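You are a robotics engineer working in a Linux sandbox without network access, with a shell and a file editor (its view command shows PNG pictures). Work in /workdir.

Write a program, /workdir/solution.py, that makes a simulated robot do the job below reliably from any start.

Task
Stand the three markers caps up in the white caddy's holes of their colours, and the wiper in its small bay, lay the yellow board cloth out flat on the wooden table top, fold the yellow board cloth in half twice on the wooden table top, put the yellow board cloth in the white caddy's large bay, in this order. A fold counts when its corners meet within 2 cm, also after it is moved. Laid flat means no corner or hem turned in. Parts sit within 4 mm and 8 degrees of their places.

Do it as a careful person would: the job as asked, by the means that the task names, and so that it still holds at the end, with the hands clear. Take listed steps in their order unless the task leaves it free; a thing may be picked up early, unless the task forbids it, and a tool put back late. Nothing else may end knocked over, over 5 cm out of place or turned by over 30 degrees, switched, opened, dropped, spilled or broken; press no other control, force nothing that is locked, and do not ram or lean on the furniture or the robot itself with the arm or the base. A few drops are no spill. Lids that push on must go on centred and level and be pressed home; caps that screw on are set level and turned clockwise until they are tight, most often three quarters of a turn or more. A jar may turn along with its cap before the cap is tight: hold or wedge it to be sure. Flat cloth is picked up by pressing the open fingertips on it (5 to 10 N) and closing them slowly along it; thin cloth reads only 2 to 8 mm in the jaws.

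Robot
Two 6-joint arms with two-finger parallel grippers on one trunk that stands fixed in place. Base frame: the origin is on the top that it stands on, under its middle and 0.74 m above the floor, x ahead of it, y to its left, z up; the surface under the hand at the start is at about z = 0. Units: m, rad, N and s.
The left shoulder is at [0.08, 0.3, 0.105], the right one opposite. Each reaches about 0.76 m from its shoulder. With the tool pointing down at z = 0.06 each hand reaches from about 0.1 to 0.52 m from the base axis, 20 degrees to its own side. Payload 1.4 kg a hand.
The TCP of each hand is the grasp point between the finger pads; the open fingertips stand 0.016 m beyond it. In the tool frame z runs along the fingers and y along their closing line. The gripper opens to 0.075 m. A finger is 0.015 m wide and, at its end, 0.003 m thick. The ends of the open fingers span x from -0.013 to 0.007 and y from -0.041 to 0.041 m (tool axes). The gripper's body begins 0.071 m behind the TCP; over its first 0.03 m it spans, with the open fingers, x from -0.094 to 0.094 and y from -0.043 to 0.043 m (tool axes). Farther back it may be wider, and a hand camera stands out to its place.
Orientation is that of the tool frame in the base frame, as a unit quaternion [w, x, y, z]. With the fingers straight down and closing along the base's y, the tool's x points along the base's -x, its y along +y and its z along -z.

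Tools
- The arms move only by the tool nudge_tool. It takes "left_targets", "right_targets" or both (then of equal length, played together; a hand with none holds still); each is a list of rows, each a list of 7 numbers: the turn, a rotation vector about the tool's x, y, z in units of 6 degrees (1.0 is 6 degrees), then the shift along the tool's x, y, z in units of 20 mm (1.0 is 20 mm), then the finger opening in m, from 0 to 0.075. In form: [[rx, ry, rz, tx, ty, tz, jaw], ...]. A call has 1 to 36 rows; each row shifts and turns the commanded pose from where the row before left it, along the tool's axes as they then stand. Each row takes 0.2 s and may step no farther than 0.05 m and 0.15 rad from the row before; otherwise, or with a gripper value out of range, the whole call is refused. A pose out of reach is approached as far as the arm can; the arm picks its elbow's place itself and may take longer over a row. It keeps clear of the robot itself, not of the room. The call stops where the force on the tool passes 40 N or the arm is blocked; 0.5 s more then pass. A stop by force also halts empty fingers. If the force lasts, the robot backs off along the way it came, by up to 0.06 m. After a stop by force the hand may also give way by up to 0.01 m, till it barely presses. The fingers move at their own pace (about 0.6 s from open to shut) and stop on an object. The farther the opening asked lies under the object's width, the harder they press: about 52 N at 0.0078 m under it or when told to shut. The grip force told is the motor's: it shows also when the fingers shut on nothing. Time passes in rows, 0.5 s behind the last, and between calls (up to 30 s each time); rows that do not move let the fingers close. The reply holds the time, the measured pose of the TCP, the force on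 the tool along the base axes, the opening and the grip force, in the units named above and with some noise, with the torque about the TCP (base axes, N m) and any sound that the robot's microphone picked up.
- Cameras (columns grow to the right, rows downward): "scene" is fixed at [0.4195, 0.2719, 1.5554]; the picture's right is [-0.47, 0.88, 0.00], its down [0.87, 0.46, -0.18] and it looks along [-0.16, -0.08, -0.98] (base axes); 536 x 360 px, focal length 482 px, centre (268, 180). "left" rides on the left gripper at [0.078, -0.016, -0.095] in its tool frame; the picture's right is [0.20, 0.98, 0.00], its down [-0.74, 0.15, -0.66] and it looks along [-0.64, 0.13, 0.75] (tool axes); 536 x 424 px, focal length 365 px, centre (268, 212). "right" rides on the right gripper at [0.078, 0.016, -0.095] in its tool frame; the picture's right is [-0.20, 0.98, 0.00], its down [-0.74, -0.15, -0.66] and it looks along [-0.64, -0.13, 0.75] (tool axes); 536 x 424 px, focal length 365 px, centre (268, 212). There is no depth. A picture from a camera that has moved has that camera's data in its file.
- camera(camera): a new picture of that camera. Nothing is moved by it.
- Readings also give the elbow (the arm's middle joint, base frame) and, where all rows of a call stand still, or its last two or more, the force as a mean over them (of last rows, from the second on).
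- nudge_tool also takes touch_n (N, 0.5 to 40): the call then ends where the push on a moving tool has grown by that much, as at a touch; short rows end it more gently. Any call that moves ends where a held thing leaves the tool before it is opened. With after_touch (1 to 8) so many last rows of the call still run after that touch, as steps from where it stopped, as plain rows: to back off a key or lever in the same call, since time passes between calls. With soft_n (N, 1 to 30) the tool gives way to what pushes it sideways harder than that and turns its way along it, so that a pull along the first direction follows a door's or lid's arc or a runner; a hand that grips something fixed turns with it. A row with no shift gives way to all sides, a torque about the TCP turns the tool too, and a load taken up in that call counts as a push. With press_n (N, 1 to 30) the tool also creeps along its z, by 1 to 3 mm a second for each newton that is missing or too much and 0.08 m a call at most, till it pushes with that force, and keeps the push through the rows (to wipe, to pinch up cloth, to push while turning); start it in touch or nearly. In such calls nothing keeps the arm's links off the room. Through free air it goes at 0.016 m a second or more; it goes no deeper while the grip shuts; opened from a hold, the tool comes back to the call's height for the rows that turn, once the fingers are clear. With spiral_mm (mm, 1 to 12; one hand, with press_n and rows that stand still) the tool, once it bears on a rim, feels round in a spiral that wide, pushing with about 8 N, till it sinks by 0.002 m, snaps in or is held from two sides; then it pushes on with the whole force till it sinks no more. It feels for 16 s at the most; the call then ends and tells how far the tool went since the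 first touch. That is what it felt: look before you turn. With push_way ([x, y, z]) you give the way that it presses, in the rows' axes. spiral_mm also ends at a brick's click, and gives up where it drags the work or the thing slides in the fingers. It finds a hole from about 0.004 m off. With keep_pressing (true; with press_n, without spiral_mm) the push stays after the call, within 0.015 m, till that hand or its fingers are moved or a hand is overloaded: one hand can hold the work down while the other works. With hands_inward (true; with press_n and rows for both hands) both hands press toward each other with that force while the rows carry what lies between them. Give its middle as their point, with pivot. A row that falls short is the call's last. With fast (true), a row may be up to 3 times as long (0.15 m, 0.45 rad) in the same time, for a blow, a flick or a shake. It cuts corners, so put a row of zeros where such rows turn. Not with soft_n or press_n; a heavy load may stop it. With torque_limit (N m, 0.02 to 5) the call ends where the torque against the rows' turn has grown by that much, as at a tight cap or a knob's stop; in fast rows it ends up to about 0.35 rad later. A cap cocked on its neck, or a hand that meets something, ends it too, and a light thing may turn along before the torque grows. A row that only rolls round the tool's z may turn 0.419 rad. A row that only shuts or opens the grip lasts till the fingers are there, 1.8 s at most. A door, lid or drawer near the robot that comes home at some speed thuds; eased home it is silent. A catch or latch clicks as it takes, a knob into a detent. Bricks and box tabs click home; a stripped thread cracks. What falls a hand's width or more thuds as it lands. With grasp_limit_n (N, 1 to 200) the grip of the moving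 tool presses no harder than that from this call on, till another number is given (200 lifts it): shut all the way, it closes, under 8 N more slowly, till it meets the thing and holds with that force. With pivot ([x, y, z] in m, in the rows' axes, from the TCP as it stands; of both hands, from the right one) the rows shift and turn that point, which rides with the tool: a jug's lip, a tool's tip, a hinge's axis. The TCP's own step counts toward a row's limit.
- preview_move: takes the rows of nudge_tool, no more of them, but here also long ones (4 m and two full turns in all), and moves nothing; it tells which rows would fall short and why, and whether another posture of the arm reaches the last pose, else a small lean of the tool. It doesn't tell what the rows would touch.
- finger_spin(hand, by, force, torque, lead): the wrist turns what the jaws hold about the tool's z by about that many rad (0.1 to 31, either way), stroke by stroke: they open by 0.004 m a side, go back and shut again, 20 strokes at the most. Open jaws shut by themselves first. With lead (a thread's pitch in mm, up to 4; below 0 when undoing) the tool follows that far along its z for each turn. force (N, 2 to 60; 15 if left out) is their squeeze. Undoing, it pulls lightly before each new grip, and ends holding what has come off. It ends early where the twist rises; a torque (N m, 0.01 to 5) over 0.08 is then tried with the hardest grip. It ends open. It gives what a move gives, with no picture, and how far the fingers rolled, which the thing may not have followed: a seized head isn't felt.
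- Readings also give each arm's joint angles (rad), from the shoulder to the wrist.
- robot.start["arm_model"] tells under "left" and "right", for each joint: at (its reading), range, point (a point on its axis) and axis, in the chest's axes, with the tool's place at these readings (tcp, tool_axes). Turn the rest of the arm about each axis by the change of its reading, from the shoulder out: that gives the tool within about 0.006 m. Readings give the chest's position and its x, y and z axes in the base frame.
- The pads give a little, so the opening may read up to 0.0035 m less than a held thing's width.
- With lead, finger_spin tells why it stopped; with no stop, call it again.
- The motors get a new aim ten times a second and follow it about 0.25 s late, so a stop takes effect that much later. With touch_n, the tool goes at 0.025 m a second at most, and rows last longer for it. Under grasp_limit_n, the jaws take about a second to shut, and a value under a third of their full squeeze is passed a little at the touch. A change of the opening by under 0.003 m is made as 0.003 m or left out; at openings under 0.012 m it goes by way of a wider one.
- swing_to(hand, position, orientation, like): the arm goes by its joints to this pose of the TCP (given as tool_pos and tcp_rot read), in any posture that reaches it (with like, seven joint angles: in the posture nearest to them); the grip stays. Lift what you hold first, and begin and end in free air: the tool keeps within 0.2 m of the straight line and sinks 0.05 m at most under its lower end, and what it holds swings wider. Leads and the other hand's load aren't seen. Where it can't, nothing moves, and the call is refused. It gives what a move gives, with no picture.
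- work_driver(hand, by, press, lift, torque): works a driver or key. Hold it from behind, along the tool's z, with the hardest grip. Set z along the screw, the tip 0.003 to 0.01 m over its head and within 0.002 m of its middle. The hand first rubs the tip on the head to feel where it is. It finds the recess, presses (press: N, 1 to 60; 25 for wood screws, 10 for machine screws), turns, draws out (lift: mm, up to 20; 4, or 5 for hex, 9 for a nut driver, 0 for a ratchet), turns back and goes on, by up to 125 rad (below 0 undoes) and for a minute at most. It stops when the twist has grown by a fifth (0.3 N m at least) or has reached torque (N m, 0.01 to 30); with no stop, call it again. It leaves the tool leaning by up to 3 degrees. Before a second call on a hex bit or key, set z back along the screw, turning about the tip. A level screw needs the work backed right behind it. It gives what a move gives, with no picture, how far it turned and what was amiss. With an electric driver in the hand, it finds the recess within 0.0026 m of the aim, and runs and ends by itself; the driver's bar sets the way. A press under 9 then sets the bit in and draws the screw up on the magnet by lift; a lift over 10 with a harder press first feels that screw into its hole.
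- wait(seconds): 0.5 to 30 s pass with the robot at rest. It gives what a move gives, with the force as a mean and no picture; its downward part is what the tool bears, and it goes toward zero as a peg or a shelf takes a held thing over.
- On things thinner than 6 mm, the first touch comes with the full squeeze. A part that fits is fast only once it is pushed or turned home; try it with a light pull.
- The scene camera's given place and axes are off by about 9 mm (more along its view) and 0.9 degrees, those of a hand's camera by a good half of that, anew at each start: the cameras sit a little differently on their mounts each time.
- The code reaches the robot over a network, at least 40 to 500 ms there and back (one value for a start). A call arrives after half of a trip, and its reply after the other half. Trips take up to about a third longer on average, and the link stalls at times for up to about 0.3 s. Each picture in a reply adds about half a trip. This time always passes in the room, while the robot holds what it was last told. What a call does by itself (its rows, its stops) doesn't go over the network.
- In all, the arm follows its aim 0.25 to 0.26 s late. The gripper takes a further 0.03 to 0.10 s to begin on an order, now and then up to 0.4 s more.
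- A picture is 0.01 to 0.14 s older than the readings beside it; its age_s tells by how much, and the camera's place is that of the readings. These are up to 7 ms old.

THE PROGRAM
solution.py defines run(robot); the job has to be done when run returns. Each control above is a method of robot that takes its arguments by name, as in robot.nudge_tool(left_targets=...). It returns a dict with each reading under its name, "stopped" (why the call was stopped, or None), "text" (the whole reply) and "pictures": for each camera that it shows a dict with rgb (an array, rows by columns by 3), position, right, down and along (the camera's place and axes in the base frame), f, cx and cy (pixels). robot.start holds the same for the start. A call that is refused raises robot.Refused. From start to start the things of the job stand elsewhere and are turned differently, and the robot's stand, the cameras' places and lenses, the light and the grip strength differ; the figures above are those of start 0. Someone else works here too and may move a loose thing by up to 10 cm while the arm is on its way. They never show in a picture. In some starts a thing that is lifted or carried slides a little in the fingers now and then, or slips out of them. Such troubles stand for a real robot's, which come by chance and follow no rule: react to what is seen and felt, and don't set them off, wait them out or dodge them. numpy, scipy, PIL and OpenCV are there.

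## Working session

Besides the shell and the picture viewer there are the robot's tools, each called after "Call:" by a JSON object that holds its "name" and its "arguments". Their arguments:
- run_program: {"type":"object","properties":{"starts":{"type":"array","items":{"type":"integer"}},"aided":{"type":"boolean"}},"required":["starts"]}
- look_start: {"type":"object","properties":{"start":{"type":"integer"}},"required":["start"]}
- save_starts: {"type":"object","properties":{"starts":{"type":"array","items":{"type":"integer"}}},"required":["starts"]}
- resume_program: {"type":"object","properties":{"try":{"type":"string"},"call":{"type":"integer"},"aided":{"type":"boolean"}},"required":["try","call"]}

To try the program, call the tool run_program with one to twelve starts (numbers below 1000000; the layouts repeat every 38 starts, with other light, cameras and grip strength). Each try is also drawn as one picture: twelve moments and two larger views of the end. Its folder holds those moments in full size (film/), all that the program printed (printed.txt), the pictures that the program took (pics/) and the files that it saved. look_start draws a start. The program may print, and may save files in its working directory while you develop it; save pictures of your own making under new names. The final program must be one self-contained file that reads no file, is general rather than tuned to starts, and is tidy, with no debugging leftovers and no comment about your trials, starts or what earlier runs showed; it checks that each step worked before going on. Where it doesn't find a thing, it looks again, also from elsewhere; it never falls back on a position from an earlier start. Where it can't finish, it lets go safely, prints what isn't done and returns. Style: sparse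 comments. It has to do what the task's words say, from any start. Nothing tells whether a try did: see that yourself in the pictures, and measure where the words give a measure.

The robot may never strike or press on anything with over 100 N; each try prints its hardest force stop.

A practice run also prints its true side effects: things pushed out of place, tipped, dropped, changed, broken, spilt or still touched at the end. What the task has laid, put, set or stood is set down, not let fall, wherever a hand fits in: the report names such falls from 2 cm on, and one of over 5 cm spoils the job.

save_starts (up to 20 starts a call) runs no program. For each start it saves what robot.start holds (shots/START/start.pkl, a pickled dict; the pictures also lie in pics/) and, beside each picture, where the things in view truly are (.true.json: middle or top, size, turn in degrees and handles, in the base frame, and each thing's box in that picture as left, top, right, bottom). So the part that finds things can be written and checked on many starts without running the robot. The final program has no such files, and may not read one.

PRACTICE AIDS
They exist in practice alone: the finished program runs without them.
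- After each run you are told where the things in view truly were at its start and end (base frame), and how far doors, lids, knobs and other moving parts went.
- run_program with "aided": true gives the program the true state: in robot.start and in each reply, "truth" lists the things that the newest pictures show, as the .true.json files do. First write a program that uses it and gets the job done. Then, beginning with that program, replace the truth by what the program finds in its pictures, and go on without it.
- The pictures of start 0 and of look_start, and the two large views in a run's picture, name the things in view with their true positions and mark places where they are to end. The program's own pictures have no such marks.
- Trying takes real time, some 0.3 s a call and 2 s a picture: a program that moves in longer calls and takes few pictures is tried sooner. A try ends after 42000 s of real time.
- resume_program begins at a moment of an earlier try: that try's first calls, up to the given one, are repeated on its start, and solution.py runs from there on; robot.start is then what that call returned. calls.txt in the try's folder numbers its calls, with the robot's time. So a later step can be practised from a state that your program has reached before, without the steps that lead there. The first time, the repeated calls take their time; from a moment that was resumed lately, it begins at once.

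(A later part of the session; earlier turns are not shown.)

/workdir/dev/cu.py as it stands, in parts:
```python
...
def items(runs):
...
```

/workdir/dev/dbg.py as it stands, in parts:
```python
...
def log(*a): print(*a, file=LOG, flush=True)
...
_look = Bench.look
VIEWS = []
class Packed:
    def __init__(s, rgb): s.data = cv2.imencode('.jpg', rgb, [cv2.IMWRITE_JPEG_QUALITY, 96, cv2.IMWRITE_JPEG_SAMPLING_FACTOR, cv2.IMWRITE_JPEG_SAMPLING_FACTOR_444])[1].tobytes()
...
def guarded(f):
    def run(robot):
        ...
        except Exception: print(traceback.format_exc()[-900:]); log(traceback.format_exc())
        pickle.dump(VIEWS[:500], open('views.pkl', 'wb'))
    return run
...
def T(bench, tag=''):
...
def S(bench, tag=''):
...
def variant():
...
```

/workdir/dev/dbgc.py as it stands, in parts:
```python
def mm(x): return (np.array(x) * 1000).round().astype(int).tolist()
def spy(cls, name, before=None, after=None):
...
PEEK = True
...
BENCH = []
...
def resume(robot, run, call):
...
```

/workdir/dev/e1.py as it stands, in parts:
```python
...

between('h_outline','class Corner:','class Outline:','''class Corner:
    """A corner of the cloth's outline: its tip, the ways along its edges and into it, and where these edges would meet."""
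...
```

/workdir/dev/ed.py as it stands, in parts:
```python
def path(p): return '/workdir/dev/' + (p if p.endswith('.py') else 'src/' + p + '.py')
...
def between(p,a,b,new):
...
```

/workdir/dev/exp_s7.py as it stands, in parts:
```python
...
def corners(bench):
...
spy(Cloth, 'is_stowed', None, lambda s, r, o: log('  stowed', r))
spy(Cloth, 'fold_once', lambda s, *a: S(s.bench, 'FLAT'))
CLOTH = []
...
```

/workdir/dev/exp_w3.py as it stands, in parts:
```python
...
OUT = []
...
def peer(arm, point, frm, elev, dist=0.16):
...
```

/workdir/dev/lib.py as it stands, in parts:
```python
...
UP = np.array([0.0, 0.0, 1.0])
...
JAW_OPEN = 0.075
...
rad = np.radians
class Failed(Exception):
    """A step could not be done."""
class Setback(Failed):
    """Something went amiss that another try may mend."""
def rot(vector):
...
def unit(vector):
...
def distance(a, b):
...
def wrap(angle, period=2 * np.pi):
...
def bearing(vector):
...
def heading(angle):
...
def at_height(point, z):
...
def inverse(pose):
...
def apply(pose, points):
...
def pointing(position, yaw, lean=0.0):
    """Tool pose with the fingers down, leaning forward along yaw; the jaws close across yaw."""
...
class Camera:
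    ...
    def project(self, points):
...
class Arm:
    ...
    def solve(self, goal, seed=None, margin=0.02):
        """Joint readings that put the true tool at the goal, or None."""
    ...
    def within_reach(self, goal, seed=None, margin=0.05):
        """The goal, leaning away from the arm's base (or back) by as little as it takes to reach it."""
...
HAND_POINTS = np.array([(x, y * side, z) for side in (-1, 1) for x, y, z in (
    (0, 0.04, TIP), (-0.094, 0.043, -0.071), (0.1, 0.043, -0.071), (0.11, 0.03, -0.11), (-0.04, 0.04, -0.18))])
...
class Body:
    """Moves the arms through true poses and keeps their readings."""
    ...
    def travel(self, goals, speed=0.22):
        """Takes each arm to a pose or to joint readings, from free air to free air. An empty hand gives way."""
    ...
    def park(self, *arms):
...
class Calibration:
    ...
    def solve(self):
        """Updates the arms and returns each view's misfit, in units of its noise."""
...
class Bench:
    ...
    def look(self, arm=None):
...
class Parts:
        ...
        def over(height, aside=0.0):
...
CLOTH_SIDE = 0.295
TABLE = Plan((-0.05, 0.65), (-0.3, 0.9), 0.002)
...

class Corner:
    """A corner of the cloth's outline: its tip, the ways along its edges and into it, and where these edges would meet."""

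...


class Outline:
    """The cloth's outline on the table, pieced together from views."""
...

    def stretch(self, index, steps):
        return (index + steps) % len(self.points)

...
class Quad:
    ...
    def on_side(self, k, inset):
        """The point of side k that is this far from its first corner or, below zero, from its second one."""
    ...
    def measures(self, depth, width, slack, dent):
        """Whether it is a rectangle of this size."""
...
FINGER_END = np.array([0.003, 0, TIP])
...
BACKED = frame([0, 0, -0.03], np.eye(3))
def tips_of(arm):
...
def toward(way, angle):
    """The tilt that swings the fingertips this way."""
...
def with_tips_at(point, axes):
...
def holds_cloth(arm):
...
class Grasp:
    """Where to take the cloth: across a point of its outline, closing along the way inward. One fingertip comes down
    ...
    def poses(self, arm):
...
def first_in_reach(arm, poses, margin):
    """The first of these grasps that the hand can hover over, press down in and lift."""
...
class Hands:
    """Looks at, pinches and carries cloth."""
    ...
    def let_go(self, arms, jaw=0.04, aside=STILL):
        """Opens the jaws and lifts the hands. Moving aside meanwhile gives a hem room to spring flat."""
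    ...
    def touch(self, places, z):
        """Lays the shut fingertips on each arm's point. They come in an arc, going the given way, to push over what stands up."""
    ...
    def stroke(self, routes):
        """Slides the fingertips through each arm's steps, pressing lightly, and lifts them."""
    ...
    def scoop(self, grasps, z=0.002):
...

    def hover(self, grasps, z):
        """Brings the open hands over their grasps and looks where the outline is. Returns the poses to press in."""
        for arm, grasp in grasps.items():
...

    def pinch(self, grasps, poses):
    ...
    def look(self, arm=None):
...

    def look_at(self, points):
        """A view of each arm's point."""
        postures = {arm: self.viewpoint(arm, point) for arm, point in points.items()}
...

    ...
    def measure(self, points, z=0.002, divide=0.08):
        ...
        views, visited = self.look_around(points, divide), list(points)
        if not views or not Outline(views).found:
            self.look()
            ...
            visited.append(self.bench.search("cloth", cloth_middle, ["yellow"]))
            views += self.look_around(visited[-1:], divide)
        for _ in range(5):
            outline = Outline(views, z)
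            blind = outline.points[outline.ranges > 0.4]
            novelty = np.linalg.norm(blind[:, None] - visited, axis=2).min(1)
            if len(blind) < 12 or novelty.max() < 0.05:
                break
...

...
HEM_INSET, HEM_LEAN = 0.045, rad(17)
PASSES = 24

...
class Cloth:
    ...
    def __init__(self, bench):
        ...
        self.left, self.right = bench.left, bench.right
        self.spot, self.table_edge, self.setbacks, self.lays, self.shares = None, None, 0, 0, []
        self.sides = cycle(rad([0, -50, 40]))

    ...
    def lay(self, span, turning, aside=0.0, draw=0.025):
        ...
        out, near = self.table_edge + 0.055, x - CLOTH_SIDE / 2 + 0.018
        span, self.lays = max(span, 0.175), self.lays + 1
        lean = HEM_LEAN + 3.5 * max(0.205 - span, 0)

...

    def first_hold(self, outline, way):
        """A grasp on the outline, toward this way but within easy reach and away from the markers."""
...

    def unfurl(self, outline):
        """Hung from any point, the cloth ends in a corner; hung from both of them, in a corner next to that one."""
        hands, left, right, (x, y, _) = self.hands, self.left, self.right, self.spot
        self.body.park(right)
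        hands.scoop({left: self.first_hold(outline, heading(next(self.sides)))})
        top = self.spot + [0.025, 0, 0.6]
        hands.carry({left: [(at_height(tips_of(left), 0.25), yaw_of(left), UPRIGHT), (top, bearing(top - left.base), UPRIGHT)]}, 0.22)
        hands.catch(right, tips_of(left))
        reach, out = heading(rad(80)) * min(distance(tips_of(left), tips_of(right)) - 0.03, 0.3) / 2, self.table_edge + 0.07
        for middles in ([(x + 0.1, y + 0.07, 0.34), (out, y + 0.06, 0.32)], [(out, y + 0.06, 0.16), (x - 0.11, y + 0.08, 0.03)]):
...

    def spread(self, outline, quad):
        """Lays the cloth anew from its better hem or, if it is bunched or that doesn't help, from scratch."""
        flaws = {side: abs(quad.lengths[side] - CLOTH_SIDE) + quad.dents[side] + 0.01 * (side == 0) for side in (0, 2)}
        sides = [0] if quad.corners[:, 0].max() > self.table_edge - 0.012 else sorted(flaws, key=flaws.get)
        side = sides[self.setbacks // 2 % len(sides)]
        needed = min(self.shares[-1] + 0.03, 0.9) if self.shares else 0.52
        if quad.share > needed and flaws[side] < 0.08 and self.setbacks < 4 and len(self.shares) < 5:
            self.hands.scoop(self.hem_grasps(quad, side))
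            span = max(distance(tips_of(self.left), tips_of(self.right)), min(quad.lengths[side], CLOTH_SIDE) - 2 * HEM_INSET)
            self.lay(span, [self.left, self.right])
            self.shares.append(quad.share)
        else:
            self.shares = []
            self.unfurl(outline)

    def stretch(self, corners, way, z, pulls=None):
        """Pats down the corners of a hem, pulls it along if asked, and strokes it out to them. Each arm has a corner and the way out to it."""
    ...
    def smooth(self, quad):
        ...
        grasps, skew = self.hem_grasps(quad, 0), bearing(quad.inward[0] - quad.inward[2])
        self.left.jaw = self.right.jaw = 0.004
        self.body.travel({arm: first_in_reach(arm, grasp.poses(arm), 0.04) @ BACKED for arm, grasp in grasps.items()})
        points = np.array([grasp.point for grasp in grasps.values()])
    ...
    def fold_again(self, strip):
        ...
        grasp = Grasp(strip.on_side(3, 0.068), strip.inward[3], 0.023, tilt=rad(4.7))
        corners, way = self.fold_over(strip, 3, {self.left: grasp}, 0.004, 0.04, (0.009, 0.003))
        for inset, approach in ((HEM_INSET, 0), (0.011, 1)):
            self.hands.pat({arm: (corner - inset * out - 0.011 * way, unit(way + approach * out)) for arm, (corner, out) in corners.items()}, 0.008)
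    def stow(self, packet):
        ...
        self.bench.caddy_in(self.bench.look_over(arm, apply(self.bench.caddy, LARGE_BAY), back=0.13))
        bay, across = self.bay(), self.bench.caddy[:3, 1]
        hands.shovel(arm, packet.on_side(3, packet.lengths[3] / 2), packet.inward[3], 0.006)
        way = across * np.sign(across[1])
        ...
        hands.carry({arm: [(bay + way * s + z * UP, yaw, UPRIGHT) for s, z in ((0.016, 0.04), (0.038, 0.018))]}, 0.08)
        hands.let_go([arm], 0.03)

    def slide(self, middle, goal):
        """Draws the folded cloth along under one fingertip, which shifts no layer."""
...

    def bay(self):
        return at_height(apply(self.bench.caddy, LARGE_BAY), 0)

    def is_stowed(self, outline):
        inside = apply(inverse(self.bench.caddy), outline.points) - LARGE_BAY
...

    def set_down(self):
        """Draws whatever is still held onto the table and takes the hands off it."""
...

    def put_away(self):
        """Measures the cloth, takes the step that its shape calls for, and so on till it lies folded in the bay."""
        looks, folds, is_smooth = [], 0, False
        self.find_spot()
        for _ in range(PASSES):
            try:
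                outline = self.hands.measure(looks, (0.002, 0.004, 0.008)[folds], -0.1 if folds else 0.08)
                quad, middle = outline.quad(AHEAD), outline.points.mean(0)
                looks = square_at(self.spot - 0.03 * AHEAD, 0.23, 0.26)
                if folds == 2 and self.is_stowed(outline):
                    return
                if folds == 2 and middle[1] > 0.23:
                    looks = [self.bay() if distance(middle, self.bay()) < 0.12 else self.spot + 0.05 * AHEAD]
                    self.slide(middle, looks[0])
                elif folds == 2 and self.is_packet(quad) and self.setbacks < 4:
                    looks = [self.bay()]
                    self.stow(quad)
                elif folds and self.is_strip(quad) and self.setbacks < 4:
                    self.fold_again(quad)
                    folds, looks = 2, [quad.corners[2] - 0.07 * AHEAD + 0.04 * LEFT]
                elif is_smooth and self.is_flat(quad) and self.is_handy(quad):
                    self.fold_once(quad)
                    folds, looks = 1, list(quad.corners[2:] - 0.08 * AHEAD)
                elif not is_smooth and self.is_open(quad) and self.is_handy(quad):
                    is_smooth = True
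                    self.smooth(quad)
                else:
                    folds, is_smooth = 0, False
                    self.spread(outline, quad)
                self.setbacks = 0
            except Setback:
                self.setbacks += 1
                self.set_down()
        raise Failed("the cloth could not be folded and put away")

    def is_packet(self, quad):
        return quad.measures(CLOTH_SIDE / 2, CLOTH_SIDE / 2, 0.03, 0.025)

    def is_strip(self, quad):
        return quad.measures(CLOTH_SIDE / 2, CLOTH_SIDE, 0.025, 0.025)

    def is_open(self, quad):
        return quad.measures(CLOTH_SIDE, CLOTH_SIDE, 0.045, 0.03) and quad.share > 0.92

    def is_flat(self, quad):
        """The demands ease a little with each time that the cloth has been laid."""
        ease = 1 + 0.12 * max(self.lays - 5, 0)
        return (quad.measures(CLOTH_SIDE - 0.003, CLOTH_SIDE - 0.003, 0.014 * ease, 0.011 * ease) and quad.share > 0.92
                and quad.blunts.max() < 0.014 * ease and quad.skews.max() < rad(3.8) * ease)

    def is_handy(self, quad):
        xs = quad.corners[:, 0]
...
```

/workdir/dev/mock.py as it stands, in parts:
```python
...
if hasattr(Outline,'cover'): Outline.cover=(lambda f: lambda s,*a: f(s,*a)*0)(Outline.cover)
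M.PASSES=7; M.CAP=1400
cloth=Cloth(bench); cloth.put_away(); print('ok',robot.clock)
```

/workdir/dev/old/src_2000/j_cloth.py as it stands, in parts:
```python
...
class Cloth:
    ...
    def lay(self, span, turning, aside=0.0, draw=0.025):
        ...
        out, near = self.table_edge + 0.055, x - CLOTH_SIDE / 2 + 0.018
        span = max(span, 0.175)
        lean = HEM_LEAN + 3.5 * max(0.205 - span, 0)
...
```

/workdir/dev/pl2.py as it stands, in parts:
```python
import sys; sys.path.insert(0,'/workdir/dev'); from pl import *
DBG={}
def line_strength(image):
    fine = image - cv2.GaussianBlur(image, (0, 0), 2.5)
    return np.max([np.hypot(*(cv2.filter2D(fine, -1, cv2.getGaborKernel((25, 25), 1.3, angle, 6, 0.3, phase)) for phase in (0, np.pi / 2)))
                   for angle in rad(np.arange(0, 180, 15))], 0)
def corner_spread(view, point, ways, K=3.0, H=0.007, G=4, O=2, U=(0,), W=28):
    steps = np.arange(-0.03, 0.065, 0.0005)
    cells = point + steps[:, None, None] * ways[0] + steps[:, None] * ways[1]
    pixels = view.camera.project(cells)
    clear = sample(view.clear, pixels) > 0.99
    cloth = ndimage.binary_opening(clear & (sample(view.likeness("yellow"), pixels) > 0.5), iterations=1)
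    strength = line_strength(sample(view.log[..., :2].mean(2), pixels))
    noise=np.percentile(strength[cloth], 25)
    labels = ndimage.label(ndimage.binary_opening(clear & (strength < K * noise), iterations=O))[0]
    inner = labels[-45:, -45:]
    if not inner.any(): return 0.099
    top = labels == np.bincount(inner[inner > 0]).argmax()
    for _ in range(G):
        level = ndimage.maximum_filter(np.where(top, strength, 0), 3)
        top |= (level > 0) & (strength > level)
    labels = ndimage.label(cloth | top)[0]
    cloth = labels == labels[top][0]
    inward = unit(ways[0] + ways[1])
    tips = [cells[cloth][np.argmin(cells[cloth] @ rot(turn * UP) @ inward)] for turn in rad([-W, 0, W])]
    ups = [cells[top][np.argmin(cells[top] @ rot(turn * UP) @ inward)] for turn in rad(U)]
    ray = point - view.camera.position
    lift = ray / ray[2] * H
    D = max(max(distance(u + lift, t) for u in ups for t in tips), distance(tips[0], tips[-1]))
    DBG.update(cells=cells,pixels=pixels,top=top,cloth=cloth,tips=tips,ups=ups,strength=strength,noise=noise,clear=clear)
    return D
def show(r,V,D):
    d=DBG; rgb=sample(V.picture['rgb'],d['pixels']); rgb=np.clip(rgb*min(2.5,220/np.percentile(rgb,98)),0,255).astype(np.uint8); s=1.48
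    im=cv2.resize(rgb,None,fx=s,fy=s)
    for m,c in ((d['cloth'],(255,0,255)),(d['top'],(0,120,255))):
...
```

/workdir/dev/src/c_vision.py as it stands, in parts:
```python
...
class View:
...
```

```bash
cd /workdir; cat > /tmp/e.py <<'E'
import sys; sys.path.insert(0,'/workdir/dev'); from ed import *
sub('h_outline','''class Corner:
''','''def line_strength(image):
    fine = image - cv2.GaussianBlur(image, (0, 0), 2.5)
    return np.max([np.hypot(*(cv2.filter2D(fine, -1, cv2.getGaborKernel((25, 25), 1.3, angle, 6, 0.3, phase)) for phase in (0, np.pi / 2)))
                   for angle in rad(np.arange(0, 180, 15))], 0)


def corner_spread(view, corner, inward, thickness):
    """How far apart the corners of a stack of cloth are. Hems show as fine lines, which fence off the top layer."""
    steps = np.arange(-0.03, 0.062, 0.0005)
    cells = corner + steps[:, None, None] * (rot(rad(45) * UP) @ inward) + steps[:, None] * (rot(rad(-45) * UP) @ inward)
    pixels = view.camera.project(cells)
    clear = sample(view.clear, pixels) > 0.99
    cloth = ndimage.binary_opening(clear & (sample(view.likeness("yellow"), pixels) > 0.5))
    if cloth.mean() < 0.15:
        return np.inf
    strength = line_strength(sample(view.log[..., :2].mean(2), pixels))
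    patches = ndimage.label(ndimage.binary_opening(clear & (strength < 2.6 * np.percentile(strength[cloth], 25)), iterations=3))[0]
    top = patches == np.bincount(patches[-45:, -45:].ravel(), minlength=2)[1:].argmax() + 1
    if np.sum(top & cloth) < 2000:
        return np.inf
    for _ in range(4):
        level = ndimage.maximum_filter(np.where(top, strength, 0), 3)
        top |= (level > 0) & (strength > level)
    patches = ndimage.label(cloth | top)[0]
    outer, upper = ([cells[mask][np.argmin(cells[mask] @ rot(turn * UP) @ inward)] for turn in rad([-fan, 0, fan])]
                    for mask, fan in ((patches == patches[top][0], 28), (top, 20)))
    ray = corner - view.camera.position
    return max(distance(outer[0], outer[2]), *(distance(a + ray * thickness / ray[2], b) for a, b in product(upper, outer)))


class Corner:
''')
sub('i_hands','''    def hover(self, grasps, z):
''','''    def pluck(self, arm, point):
        """Pinches up the top layer of the cloth at this point."""
        for turn, half in ((90, 0.018), (90, 0.022), (110, 0.022), (70, 0.026)):
            grasp = Grasp(point, heading(bearing(point - arm.base) + rad(turn)), half, half, 0.0)
            pose, arm.jaw = first_in_reach(arm, grasp.poses(arm), 0.04), grasp.jaw
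            self.body.travel({arm: pose @ BACKED})
            self.pinch({arm: grasp}, {arm: pose})
            if holds_cloth(arm):
                return
        raise Setback("the fingers closed on nothing")

    def hover(self, grasps, z):
''')
sub('i_hands','''    def look_at(self, points):
''','''    def peer(self, arm, point, inward):
        """A slanting view of the point, from outside and close by, right between the open fingers."""
        ray, out, wanted = unit(FINGER_END - arm.mount[:3, 3]), unit(at_height(point, 0) - arm.base), unit(inward - 1.7 * UP)
        options = [(rot(toward(out, lean)) @ pointing(UP, bearing(inward) + turn, pitch)[:3, :3], lean)
                   for turn, lean, pitch in rad(list(product(range(-72, 73, 8), range(0, 49, 8), range(-24, 25, 6))))]
        for axes, _ in sorted(options, key=lambda option: distance(option[0] @ ray, wanted) + 0.15 * option[1])[:250]:
            way, lowest = axes @ ray, ((HAND_POINTS - FINGER_END) @ axes[2]).min()
            joints = arm.solve(with_tips_at(point + way * (0.043 - point[2] - lowest) / way[2], axes), margin=0.06)
            if joints is not None:
                arm.jaw = JAW_OPEN
                self.body.travel({arm: joints})
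                return self.look(arm)
        raise Setback(f"the {arm.side} hand cannot look at {np.round(point, 2)}")

    def look_at(self, points):
''')
sub('i_hands','if not views or not Outline(views).found:','if not views or Outline(views).share < 0.07:')
sub('j_cloth','PASSES = 24','PASSES = 150')
sub('j_cloth','''        self.spot, self.table_edge, self.setbacks, self.lays, self.shares = None, None, 0, 0, []
''','''        self.spot, self.table_edge, self.looks, self.shares = None, None, [], []
        self.folds, self.is_smooth, self.smoothings, self.slides, self.setbacks = 0, False, 0, 0, 0
''')
sub('j_cloth','span, self.lays = max(span, 0.175), self.lays + 1','span = max(span, 0.175)')
between('j_cloth','    def first_hold(','    def unfurl(','''    def hindrance(self, points):
        """How far each point is from where the left hand can easily take cloth: in reach, off the caddy's walls and the markers."""
        reach, local = np.linalg.norm(points - self.left.base, axis=1), apply(inverse(self.bench.caddy), points)[:, :2]
        room = np.maximum(BAY_HALF - np.abs(local - LARGE_BAY[:2]).max(1), (np.abs(local) - CADDY_HALF).max(1))
        flaws = [0.17 - reach, reach - 0.42, points[:, 0] - self.table_edge + 0.03, 5 * (0.045 - room)]
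        flaws += [0.17 - np.linalg.norm(points[:, :2] - post[:2], axis=1) for post in self.body.posts]
        return np.maximum(flaws, 0).sum(0)

    def take_hold(self, outline, quad):
        """Takes loose cloth by its outline, on another side each time, and folded cloth by its top layer."""
        if self.folds or distance(outline.points.mean(0), self.bay()) < 0.12:
            depths = cv2.distanceTransform(outline.mask, cv2.DIST_L2, 3) * TABLE.step
            points = np.stack([TABLE.x, TABLE.y, 0 * TABLE.x], 2)[depths > 0.7 * min(depths.max(), 0.04)]
            offsets = np.linalg.norm(points - quad.on_side(1, 0.047) - 0.03 * quad.inward[1], axis=1)
            self.hands.pluck(self.left, at_height(points[np.argmin(offsets + 2 * self.hindrance(points))], 0.008))
        else:
            points = outline.points
            best = int(np.argmax(points @ heading(next(self.sides))))
            steps = np.abs(wrap(np.arange(len(points)) - best - 40 * (outline.share > 0.45), len(points)))
            index = int(np.argmin(steps * TABLE.step + 10 * self.hindrance(points)))
            self.hands.scoop({self.left: Grasp(points[index], outline.inward(index), 0.028, tilt=rad(3.5))})

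''')
sub('j_cloth','def unfurl(self, outline):','def unfurl(self, outline, quad):')
sub('j_cloth','''        self.body.park(right)
        hands.scoop({left: self.first_hold(outline, heading(next(self.sides)))})
''','''        self.body.park(right)
        try:
            self.take_hold(outline, quad)
        finally:
            self.folds, self.shares = 0, []
''')
between('j_cloth','    def spread(','    def stretch(','''    def spread(self, outline, quad):
        """Lays the cloth anew from its better hem or, if it is bunched or that doesn't help, from scratch."""
        flaws = {side: abs(quad.lengths[side] - CLOTH_SIDE) + quad.dents[side] + 0.01 * (side == 0) for side in (0, 2)}
        sides = [side for side in sorted(flaws, key=flaws.get) if flaws[side] < 0.08
                 and all(0.168 < grasp.point[0] < self.table_edge - 0.012 for grasp in self.hem_grasps(quad, side).values())]
        needed, self.is_smooth = min(self.shares[-1] + 0.03, 0.9) if self.shares else 0.52, False
        if sides and not self.folds and quad.share > needed and self.setbacks < 3 and len(self.shares) < 6:
            side = sides[self.setbacks % len(sides)]
            self.hands.scoop(self.hem_grasps(quad, side))
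            span = max(distance(tips_of(self.left), tips_of(self.right)), min(quad.lengths[side], CLOTH_SIDE) - 2 * HEM_INSET)
            self.lay(span, [self.left, self.right])
            self.shares.append(quad.share)
        else:
            self.unfurl(outline, quad)

''')
sub('j_cloth','''        self.left.jaw = self.right.jaw = 0.004
''','''        self.is_smooth, self.smoothings = True, self.smoothings + 1
        self.left.jaw = self.right.jaw = 0.004
''')
sub('j_cloth','''        self.shares = []
        self.stretch(*self.fold_over(quad, 0, self.hem_grasps(quad, 0, 0.016, 0.009), 0.002, 0.08, (0.015, 0)), 0.004)
''','''        corners, way = self.fold_over(quad, 0, self.hem_grasps(quad, 0, 0.016, 0.009), 0.002, 0.08, (0.015, 0))
        self.folds, self.smoothings, self.looks = 1, 0, list(quad.corners[2:] - 0.08 * AHEAD)
        self.stretch(corners, way, 0.004)
''')
sub('j_cloth','''0.004, 0.04, (0.009, 0.003))
''','''0.004, 0.04, (0.004, 0.003))
        self.folds, self.slides, self.looks = 2, 0, [strip.corners[2] - 0.07 * AHEAD + 0.04 * LEFT]
''')
sub('j_cloth','''        bay, across = self.bay(), self.bench.caddy[:3, 1]
''','''        bay, across = self.bay() - 0.004 * AHEAD, self.bench.caddy[:3, 1]
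''')
sub('j_cloth','''        hands.let_go([arm], 0.03)
''','''        hands.let_go([arm], 0.03)
        self.looks = [bay]
''')
between('j_cloth','    def slide(','    def bay(','''    def slide(self, middle):
        """Draws the folded cloth to the middle of the bay under one fingertip, which shifts no layer."""
        arm, step = self.left, self.bay() + 0.003 * (LEFT - AHEAD) - middle
        self.slides, self.looks, arm.jaw = self.slides + 1, [self.bay()], 0.004
        self.body.travel({arm: arm.within_reach(pointing(middle + 0.075 * UP, bearing(middle - arm.base)), margin=0.1)})
        self.hands.touch({arm: (middle, STILL)}, 0.012)
        self.hands.stroke({arm: [step + 0.003 * unit(step)]})

''')
between('j_cloth','    def is_stowed(','    def set_down(','''    def room_in_bay(self, points):
        return BAY_HALF - np.abs(apply(inverse(self.bench.caddy), points) - LARGE_BAY)[..., :2].max()

    def corners_meet(self, arm, quad, corner, limit, turns=(0,)):
        """Whether close looks, from these sides, show the layers' corners within the limit of each other."""
        point, inward = at_height(quad.corners[corner], 0.006), unit(quad.inward[corner] + quad.inward[corner - 1])
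        return all(corner_spread(self.hands.peer(arm, point, rot(rad(turn) * UP) @ inward), point, inward, 0.0035 * self.folds) < limit
                   for turn in turns)

''')
between('j_cloth','    def put_away(','    def is_open(','''    def put_away(self):
        self.find_spot()
        for _ in range(PASSES):
            try:
                if self.advance():
                    return
                self.setbacks = 0
            except Setback:
                self.setbacks += 1
                self.set_down()
        raise Failed("the cloth could not be folded and put away")

    def advance(self):
        """Measures the cloth and takes the step that its shape calls for. A bad fold is undone. True once the job is done."""
        looks, self.looks = self.looks, square_at(self.spot - 0.03 * AHEAD, 0.23, 0.26)
        outline = self.hands.measure(looks, (0.002, 0.004, 0.008)[self.folds], -0.1 if self.folds else 0.08)
        quad, middle, folds = outline.quad(AHEAD), outline.points.mean(0), self.folds * (self.setbacks < 3)
        is_stowed = folds == 2 and outline.share > 0.18 and self.room_in_bay(outline.points) > -0.008
        is_in_sight = is_stowed and self.room_in_bay(quad.corners[2]) > 0.012
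        if is_in_sight and self.corners_meet(self.left, quad, 2, 0.017, (-12, 12)):
            return True
        if folds == 2 and not is_in_sight and self.room_in_bay(middle) > 0.045 and self.slides < 3:
            self.slide(middle)
        elif folds == 2 and middle[1] < 0.23 and self.is_packet(quad):
            self.stow(quad)
        elif folds and self.is_strip(quad):
            self.fold_again(quad)
        elif self.is_smooth and self.is_flat(quad) and self.is_handy(quad):
            self.fold_once(quad)
        elif not self.is_smooth and self.is_open(quad) and self.is_handy(quad):
            self.smooth(quad)
        else:
            self.spread(outline, quad)
        return False

    def is_packet(self, quad):
        return quad.measures(CLOTH_SIDE / 2, CLOTH_SIDE / 2, 0.025, 0.022) and self.corners_meet(self.right, quad, 2, 0.02)

    def is_strip(self, quad):
        return (quad.measures(CLOTH_SIDE / 2, CLOTH_SIDE, 0.018, 0.022)
                and self.corners_meet(self.left, quad, 3, 0.015) and self.corners_meet(self.right, quad, 2, 0.015))

''')
between('j_cloth','    def is_flat(','    def is_handy(','''    def is_flat(self, quad):
        """The demands ease a little once the cloth has been smoothed several times in vain."""
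        ease = min(1 + 0.08 * max(self.smoothings - 3, 0), 1.5)
        return (quad.measures(CLOTH_SIDE - 0.003, CLOTH_SIDE - 0.003, 0.012 * ease, 0.011 * ease) and quad.share > 0.92
                and quad.blunts.max() < 0.0105 * ease and quad.skews.max() < rad(3.5) * ease)

''')
E
python3 /tmp/e.py; head -30 dev/src/d_things.py; sed -n 130,145p dev/src/c_vision.py
```

```text
# The caddy's frame: origin under its middle, x from the holes toward the large bay.
RIM_TOP, DECK_TOP, BLOCK_TOP, BAY_FLOOR = 0.0264, 0.0151, 0.05, 0.005
LARGE_BAY, BAY_HALF = np.array([0.0565, 0.0, BAY_FLOOR]), 0.093
SMALL_BAY = np.array([-0.0741, 0.0013, BAY_FLOOR])
HOLES, RING_RADIUS = np.array([[-0.1308, y, BLOCK_TOP] for y in (-0.06, 0.0, 0.06)]), 0.0175
CADDY_SOLIDS = np.array([
    [(-0.04, -0.097, 0), (0.153, -0.0932, RIM_TOP)], [(-0.04, 0.0932, 0), (0.153, 0.097, RIM_TOP)],
    [(-0.04, -0.097, 0), (-0.036, 0.097, RIM_TOP)], [(0.148, -0.097, 0), (0.153, 0.097, RIM_TOP)],
    [(-0.153, -0.097, 0), (-0.1085, 0.097, BLOCK_TOP)], [(-0.1033, -0.097, 0), (-0.096, 0.097, DECK_TOP)],
    [(-0.1033, -0.097, 0), (-0.04, -0.0575, DECK_TOP)], [(-0.1033, 0.0575, 0), (-0.04, 0.097, DECK_TOP)]])

# A marker's frame: origin at its foot, x toward its cap.
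MARKER_LENGTH, MARKER_RADIUS, TOP_RADIUS = 0.134, 0.0092, 0.0066
BAND_FROM, BAND_TO, CAP_FROM, TAPER_FROM = 0.0315, 0.05, 0.088, 0.122
CAP_MIDDLE, BAND_MIDDLE = (CAP_FROM + MARKER_LENGTH) / 2, (BAND_FROM + BAND_TO) / 2

# The wiper's frame: origin under its middle, x along it.
WIPER_HALF = np.array([0.056, 0.021])
WIPER_TOP, FELT_TOP, WIPER_ROUNDING = 0.0286, 0.0046, 0.003

FREE = [0.08] * 3 + [0.03] * 3
CALIBRATED = [0.015] * 3 + [0.01] * 3
NEARBY = [0.02, 0.03, 0.1, 0.01, 0.01, 0.003]
ON_TABLE = [0.002, 0.002, 0.2, 0.02, 0.02, 0.001]
ON_SOMETHING = [0.15, 0.15, 0.2, 0.02, 0.02, 0.008]


def rectangle(x0, x1, y, z):
    def __init__(self, x_range, y_range, step):
        self.step, self.origin = step, np.array([x_range[0], y_range[0]])
        self.x, self.y = np.meshgrid(np.arange(*x_range, step), np.arange(*y_range, step))

    def draw(self, view, image, z=0.0, outside=0.0):
        return sample(image, view.camera.project(np.stack([self.x, self.y, np.full_like(self.x, z)], -1)), outside)

    def to_table(self, cells):
        return np.asarray(cells, float) * self.step + self.origin

    def to_cells(self, points):
        return (np.asarray(points, float)[..., :2] - self.origin) / self.step


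def colour_cast(views):
    """What light and camera add to the log colours, taken from the table's wood."""
```

```bash
cd /workdir; cat > /tmp/e.py <<'E'
import sys; sys.path.insert(0,'/workdir/dev'); from ed import *
sub('d_things','LARGE_BAY, BAY_HALF =','CADDY_HALF = np.array([0.153, 0.097])\nLARGE_BAY, BAY_HALF =')
sub('i_hands','''            views += self.look_around(visited[-1:], divide)
        return Outline(views, z)
''','''            views += self.look_around(visited[-1:], divide)
        outline = Outline(views, z)
        if outline.share < 0.07:
            raise Setback("the cloth has moved")
        return outline
''')
E
python3 /tmp/e.py
cat > dev/hooks.py <<'E'
from itertools import combinations
PRESSED = {}; KIND = ['job']; LAST = [None]; OUT = []
def say(*a): log(*a); OUT.append(' '.join(map(str, a)))
_grip = Body.grip
def grip(self, jaws, rows=1, **o):
    r = _grip(self, jaws, rows, **o)
    if 'press_n' in o and min(jaws.values()) > 0: PRESSED.update({a: (a.pose, a.width) for a in jaws})
    return r
Body.grip = grip
_pinch = Hands.pinch
def pinch(self, grasps, poses):
    edges = {a: g.point for a, g in grasps.items()}
    _pinch(self, grasps, poses)
    for a, g in grasps.items():
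        P, w = PRESSED[a]; y = P[:3, 1] * np.sign(P[:3, 1] @ g.inward); tips = apply(P, FINGER_END)
        log('SCOOP', dict(kind=KIND[0], arm=a.side[0], n=COUNT['call'], depth=mm(g.jaw - g.gap), gap=mm(g.gap), tilt=round(float(np.degrees(g.tilt)), 1),
            io=round(float(g.inward @ unit(g.point - a.base)), 2), lean=int(np.degrees(np.arcsin(abs(P[2, 0])))), true_tilt=round(float(np.degrees(np.arcsin(y[2]))), 1),
            true_gap=round(float((edges[a] - tips) @ g.inward + w / 2) * 1000, 1), z=round(float(tips[2]) * 1000, 1), w=round(a.width * 1000, 1), held=bool(holds_cloth(a))))
Hands.pinch = pinch
for _n in ('unfurl', 'spread', 'smooth', 'fold_once', 'fold_again', 'stow', 'slide', 'set_down'):
    spy(Cloth, _n, lambda s, *a, _n=_n: (KIND.__setitem__(0, _n), LAST.__setitem__(0, None)), lambda s, r, *a, _n=_n: LAST.__setitem__(0, _n))
def corners(bench):
    t = [t for t in bench.body.truth or [] if 'cloth' in t['name']]
    return np.array(t[0]['own_corners']) if t else None
def peek(hands, arms, tag):
    if PEEK: log('  PEEK', KIND[0], tag, [(a.side[0], hands.bench.look(a).n, mm(tips_of(a))) for a in arms]); T(hands.bench, tag)
spy(Hands, 'shovel', None, lambda s, r, arm, *a: (log('  SHOVEL w%.1f' % (arm.width * 1000)), peek(s, [arm], 'shovelled')))
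spy(Hands, 'pluck', lambda s, arm, p: log('  PLUCK', mm(p)), lambda s, r, arm, p: log('  PLUCKED w%.1f' % (arm.width * 1000)))
_corner_spread = corner_spread
def corner_spread(view, point, inward, thickness):
    d = _corner_spread(view, point, inward, thickness); C = corners(BENCH[0]); ray = unit(view.camera.position - point); true = -1
    tag = 'fold_once' if thickness < .005 else 'stow' if point[1] > .5 else 'fold_again'
    log('  CLOSEUP', tag, view.arm.side[0], view.n, int(np.degrees(bearing(ray))), int(np.degrees(np.arcsin(ray[2]))), mm(point)); T(BENCH[0], 'closeup')
    if C is not None:
        C = C[np.argsort(np.linalg.norm(C - point, axis=1))[:2 if tag == 'fold_once' else 4]]; true = max(distance(a, b) for a, b in combinations(C, 2))
    say('  SPREAD', tag, view.arm.side[0], view.n, 'est %.1f true %.1f' % (min(d, .999) * 1000, true * 1000), 'in', int(np.degrees(bearing(inward)))); return d
spy(Cloth, 'room_in_bay', None, lambda s, r, p: r > -.05 and log('  room %.1f' % (r * 1000), np.ndim(p)))
spy(Hands, 'measure', None, lambda s, o, *a: (LAST[0] in ('fold_once', 'fold_again', 'stow', 'slide') and T(s.bench, 'RESULT ' + LAST[0]), KIND.__setitem__(0, 'job')))
spy(Cloth, 'fold_once', lambda s, *a: PEEK and S(s.bench, 'FLAT'))
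E
cat > dev/exp_r1.py <<'E'
def experiment(robot):
    V = dict(run='075_start102', call=315, folds=2, passes=3, force=None); V.update(variant())
    cloth, args = resume(robot, V['run'], V['call']); cloth.folds = V['folds']; cloth.looks = [args[0].corners.mean(0)]
    if V['force'] == 'stow': Cloth.is_packet = lambda s, q: (s.corners_meet(s.right, q, 2, .02), True)[1]
    if V['force'] == 'undo': Cloth.is_packet = lambda s, q: False
    for k in range(V['passes']):
        try:
            if cloth.advance(): say('DONE'); break
            say('did', LAST[0], COUNT['call'])
        except Setback as e: say('setback', e); cloth.setbacks += 1; cloth.set_down()
    o = cloth.hands.measure(cloth.looks); say('share %.2f' % o.share)
def outer(robot):
    try: experiment(robot)
    finally: print(*OUT, sep='\n')
run = guarded(outer)
E
cat > dev/exp_s8.py <<'E'
BEGAN = time.time(); CAP = 85 * 60
try: VAR = variant()
except Exception: VAR = dict(over=4)
_fold_over = Cloth.fold_over
Cloth.fold_over = lambda s, q, side, g, z, peak, over: _fold_over(s, q, side, g, z, peak, over if side == 0 else (VAR['over'] / 1000, over[1]))
_advance = Cloth.advance
def advance(self):
    age = time.time() - BEGAN
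    if age > CAP - 360 and LAST[0] not in ('smooth', 'fold_once', 'fold_again', 'stow', 'slide') or age > CAP + 360: raise Failed('time')
    return _advance(self)
Cloth.advance = advance
run = guarded(run)
E
cat dev/build.sh; sed -i 's/M.PASSES=7; M.CAP=1400/M.PASSES=7; M.CAP=1400; M._corner_spread=(lambda f: lambda *a: (print("spread %.1f"%(f(*a)*1000)),0.005)[1])(M._corner_spread)/' dev/mock.py
dev/build.sh dbg.py dbgc.py hooks.py exp_s8.py; echo 'over=4' > dev/queue.txt; time python3 dev/mock.py 2>&1 | tail -20; grep CLOSEUP /tmp/mock/log.txt
```

```text
#!/bin/bash
cd /workdir
cat dev/src/*.py > dev/lib.py
if [ -n "$1" ]; then cat dev/lib.py "${@/#/dev/}" > solution.py; else cp dev/lib.py solution.py; fi
python3 -m py_compile solution.py
fold_once done at 74
spread 10.1
spread 9.8
fold_again done at 128
spread 10.6
stow done at 174
spread 10.4
spread 10.5
ok 185.1999999999982
  CLOSEUP fold_once l 71 69 66 [480, 256, 6]
  CLOSEUP fold_once r 73 -43 60 [480, -36, 6]
  CLOSEUP fold_again r 103 -43 60 [476, -34, 6]
  CLOSEUP stow l 126 -57 61 [428, 590, 6]
  CLOSEUP stow l 128 -35 61 [428, 590, 6]
real	0m5.651s
user	0m5.006s
sys	0m0.784s
```

```bash
cd /workdir; dev/build.sh dbg.py dbgc.py hooks.py exp_r1.py; printf "force='stow',passes=3\n" > dev/queue.txt; python3 dev/mock2.py 075_start102 315 2>&1 | cut -c1-200 | head; printf "force='stow',passes=3\nforce='undo',passes=1\n" > dev/queue.txt
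```

```text
force='stow',passes=3 clock 167
```

Call:
{"name": "resume_program", "arguments": {"try": "075_start102", "call": 318, "aided": true}}

```text
start 102: the program ran to its end; ended at 708 s after 100 calls; force stops 0; side effects: none; picture: runs/078_start102/film.png
truly, at the start (base frame, m): red board marker middle [0.408, 0.269, 0.01], turned 113.0 degrees; green board marker middle [0.352, 0.357, 0.01], turned 85.0 degrees; blue board marker middle [0.408, 0.423, 0.01], turned 103.0 degrees; orange board wiper middle [0.373, 0.502, 0.015], turned -176.0 degrees; yellow board cloth middle [0.189, 0.436, 0.018], its own corners [[0.189, 0.353, 0.001], [0.083, 0.466, 0.002], [0.147, 0.486, 0.019], [0.291, 0.414, 0.001]], 29% lying open; wooden table top top [0.151, 0.035, 0.0], turned 90.0 degrees; white caddy's large bay top [0.36, 0.665, 0.005], turned 90.0 degrees; blue t-shirt middle [0.267, -0.162, 0.025], its own corners (two of the hem, then the upper outer ends) [[0.353, -0.161, 0.002], [0.269, -0.129, 0.014], [0.29, -0.261, 0.001], [0.283, -0.088, 0.001]], the middle of its top edge [0.201, -0.249, 0.003], 19% lying open; folded blue t-shirt middle [0.315, -0.532, 0.031], turned 91.0 degrees; folded blue t-shirt middle [0.307, -0.537, 0.01], turned 89.0 degrees; white caddy middle [0.303, 0.665, 0.025], turned 90.0 degrees
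truly, at the end (base frame, m): red board marker middle [0.173, 0.607, 0.072], turned -2.0 degrees; green board marker middle [0.173, 0.666, 0.072], turned -2.0 degrees; blue board marker middle [0.173, 0.725, 0.072], turned -2.0 degrees; orange board wiper middle [0.231, 0.665, 0.02], turned -90.0 degrees; yellow board cloth middle [0.333, 0.144, 0.003], its own corners [[0.184, 0.026, 0.001], [0.2, 0.288, 0.008], [0.492, 0.274, 0.001], [0.446, -0.017, 0.001]], 90% lying open; wooden table top top [0.151, 0.035, 0.0], turned 90.0 degrees; white caddy's large bay top [0.36, 0.665, 0.005], turned 90.0 degrees; blue t-shirt middle [0.267, -0.162, 0.025], its own corners (two of the hem, then the upper outer ends) [[0.353, -0.161, 0.002], [0.269, -0.129, 0.014], [0.29, -0.261, 0.001], [0.283, -0.088, 0.001]], the middle of its top edge [0.201, -0.249, 0.003], 19% lying open; folded blue t-shirt middle [0.315, -0.532, 0.031], turned 91.0 degrees; folded blue t-shirt middle [0.307, -0.537, 0.01], turned 89.0 degrees
  SPREAD fold_again r 323 est 22.3 true 18.7 in 138
did stow 340
did slide 349
  SPREAD stow l 355 est 22.0 true 24.0 in 137
did spread 400
share 0.89
```

```bash
cd /workdir; grep -n 'PLUCK\|SCOOP\|room\|CLOSEUP\|closed_on' runs/078_start102/log.txt | cut -c1-250; python3 dev/pics.py 1 078_start102:323,355,362 2>&1 | tail -2; cat dev/pics.py
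```

```text
13:  CLOSEUP fold_again r 323 -43 60 [482, -10, 6]
49:  room -3.5 2
50:  room 8.7 1
51:  room 82.7 1
67:  room 2.1 2
68:  room 12.5 1
71:  CLOSEUP stow l 355 -54 61 [439, 595, 6]
77:  PLUCK [338, 620, 8]
86:SCOOP {'kind': 'unfurl', 'arm': 'l', 'n': 362, 'depth': 18, 'gap': 18, 'tilt': 0.0, 'io': 0.0, 'lean': 4, 'true_tilt': 0.0, 'true_gap': 17.7, 'z': 11.1, 'w': 2.3, 'held': True}
87:  PLUCKED w2.3
111:  closed_on 67 lean 115 2
137:SCOOP {'kind': 'unfurl', 'arm': 'l', 'n': 394, 'depth': 21, 'gap': 8, 'tilt': 2.8, 'io': -0.76, 'lean': 0, 'true_tilt': 2.7, 'true_gap': 7.6, 'z': -0.4, 'w': 2.0, 'held': True}
import sys; sys.path.insert(0,'dev'); from show import *
ims=[]
for a in sys.argv[2:]:
    r,ns=a.split(':'); import glob; run=sorted(glob.glob(f'runs/{r}*'))[0][5:]; Vs=load(run)
    for n in map(int,ns.split(',')): ims.append(draw(Vs[n],float(sys.argv[1])))
tile(ims,width=1620)
```

Call:
{"name": "resume_program", "arguments": {"try": "075_start102", "call": 318, "aided": true}}

```text
start 102: the program ran to its end; ended at 626 s after 58 calls; force stops 0; side effects: none; picture: runs/079_start102/film.png
truly, at the start (base frame, m): red board marker middle [0.408, 0.269, 0.01], turned 113.0 degrees; green board marker middle [0.352, 0.357, 0.01], turned 85.0 degrees; blue board marker middle [0.408, 0.423, 0.01], turned 103.0 degrees; orange board wiper middle [0.373, 0.502, 0.015], turned -176.0 degrees; yellow board cloth middle [0.189, 0.436, 0.018], its own corners [[0.189, 0.353, 0.001], [0.083, 0.466, 0.002], [0.147, 0.486, 0.019], [0.291, 0.414, 0.001]], 29% lying open; wooden table top top [0.151, 0.035, 0.0], turned 90.0 degrees; white caddy's large bay top [0.36, 0.665, 0.005], turned 90.0 degrees; blue t-shirt middle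 [0.267, -0.162, 0.025], its own corners (two of the hem, then the upper outer ends) [[0.353, -0.161, 0.002], [0.269, -0.129, 0.014], [0.29, -0.261, 0.001], [0.283, -0.088, 0.001]], the middle of its top edge [0.201, -0.249, 0.003], 19% lying open; folded blue t-shirt middle [0.315, -0.532, 0.031], turned 91.0 degrees; folded blue t-shirt middle [0.307, -0.537, 0.01], turned 89.0 degrees; white caddy middle [0.303, 0.665, 0.025], turned 90.0 degrees
truly, at the end (base frame, m): red board marker middle [0.173, 0.607, 0.072], turned -2.0 degrees; green board marker middle [0.173, 0.666, 0.072], turned -2.0 degrees; blue board marker middle [0.173, 0.725, 0.072], turned -2.0 degrees; orange board wiper middle [0.231, 0.665, 0.02], turned -90.0 degrees; yellow board cloth middle [0.331, 0.14, 0.003], its own corners [[0.222, 0.009, 0.001], [0.205, 0.291, 0.002], [0.499, 0.258, 0.002], [0.432, -0.029, 0.001]], 88% lying open; wooden table top top [0.151, 0.035, 0.0], turned 90.0 degrees; white caddy's large bay top [0.36, 0.665, 0.005], turned 90.0 degrees; blue t-shirt middle [0.267, -0.162, 0.025], its own corners (two of the hem, then the upper outer ends) [[0.353, -0.161, 0.002], [0.269, -0.129, 0.014], [0.29, -0.261, 0.001], [0.283, -0.088, 0.001]], the middle of its top edge [0.201, -0.249, 0.003], 19% lying open; white caddy middle [0.304, 0.665, 0.025], turned 90.0 degrees
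did spread 361
share 0.87
```

View /workdir/view/a.png

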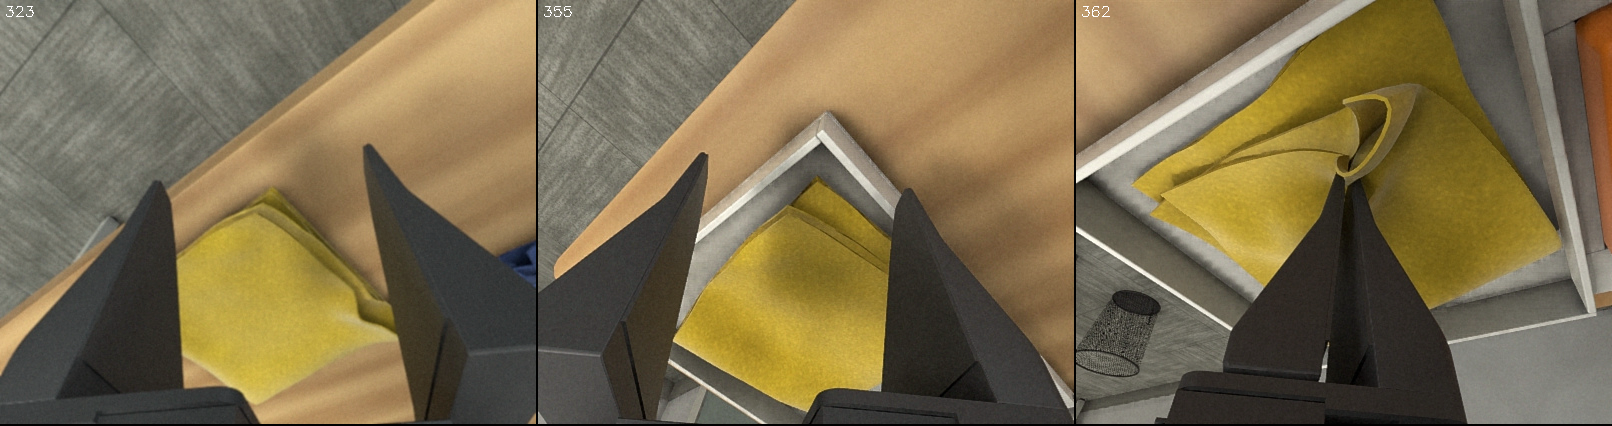

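```bash
cd /workdir; python3 - <<'E'
import sys; sys.path.insert(0,'/workdir/dev'); from ed import *
sub('dbg.py',"pickle.dump(VIEWS[:500], open('views.pkl', 'wb'))","pickle.dump([v for k, v in enumerate(VIEWS) if k < 330 or k > len(VIEWS) - 60 or v['n'] in KEEP], open('views.pkl', 'wb'))")
sub('dbg.py',"VIEWS = []\n","VIEWS = []; KEEP = set()\n")
sub('hooks.py',"    if PEEK: log('  PEEK'","    log('  PEEK'")
sub('hooks.py',"lambda s, *a: PEEK and S(s.bench, 'FLAT')","lambda s, *a: S(s.bench, 'FLAT')")
sub('hooks.py',"    d = _corner_spread(","    KEEP.add(view.n); d = _corner_spread(")
sub('exp_s8.py',"BEGAN =","PEEK = False; BEGAN =")
E
dev/build.sh dbg.py dbgc.py hooks.py exp_s8.py; echo 'over=4' > dev/queue.txt; python3 dev/mock.py 2>&1 | tail -1; for i in 1 2 3 4 5 6; do echo over=1; echo over=6; done > dev/queue.txt; df -h /workdir | tail -1
```

```text
ok 184.29999999999825
/dev/vda        252G  6.1G   76G   8% /
```

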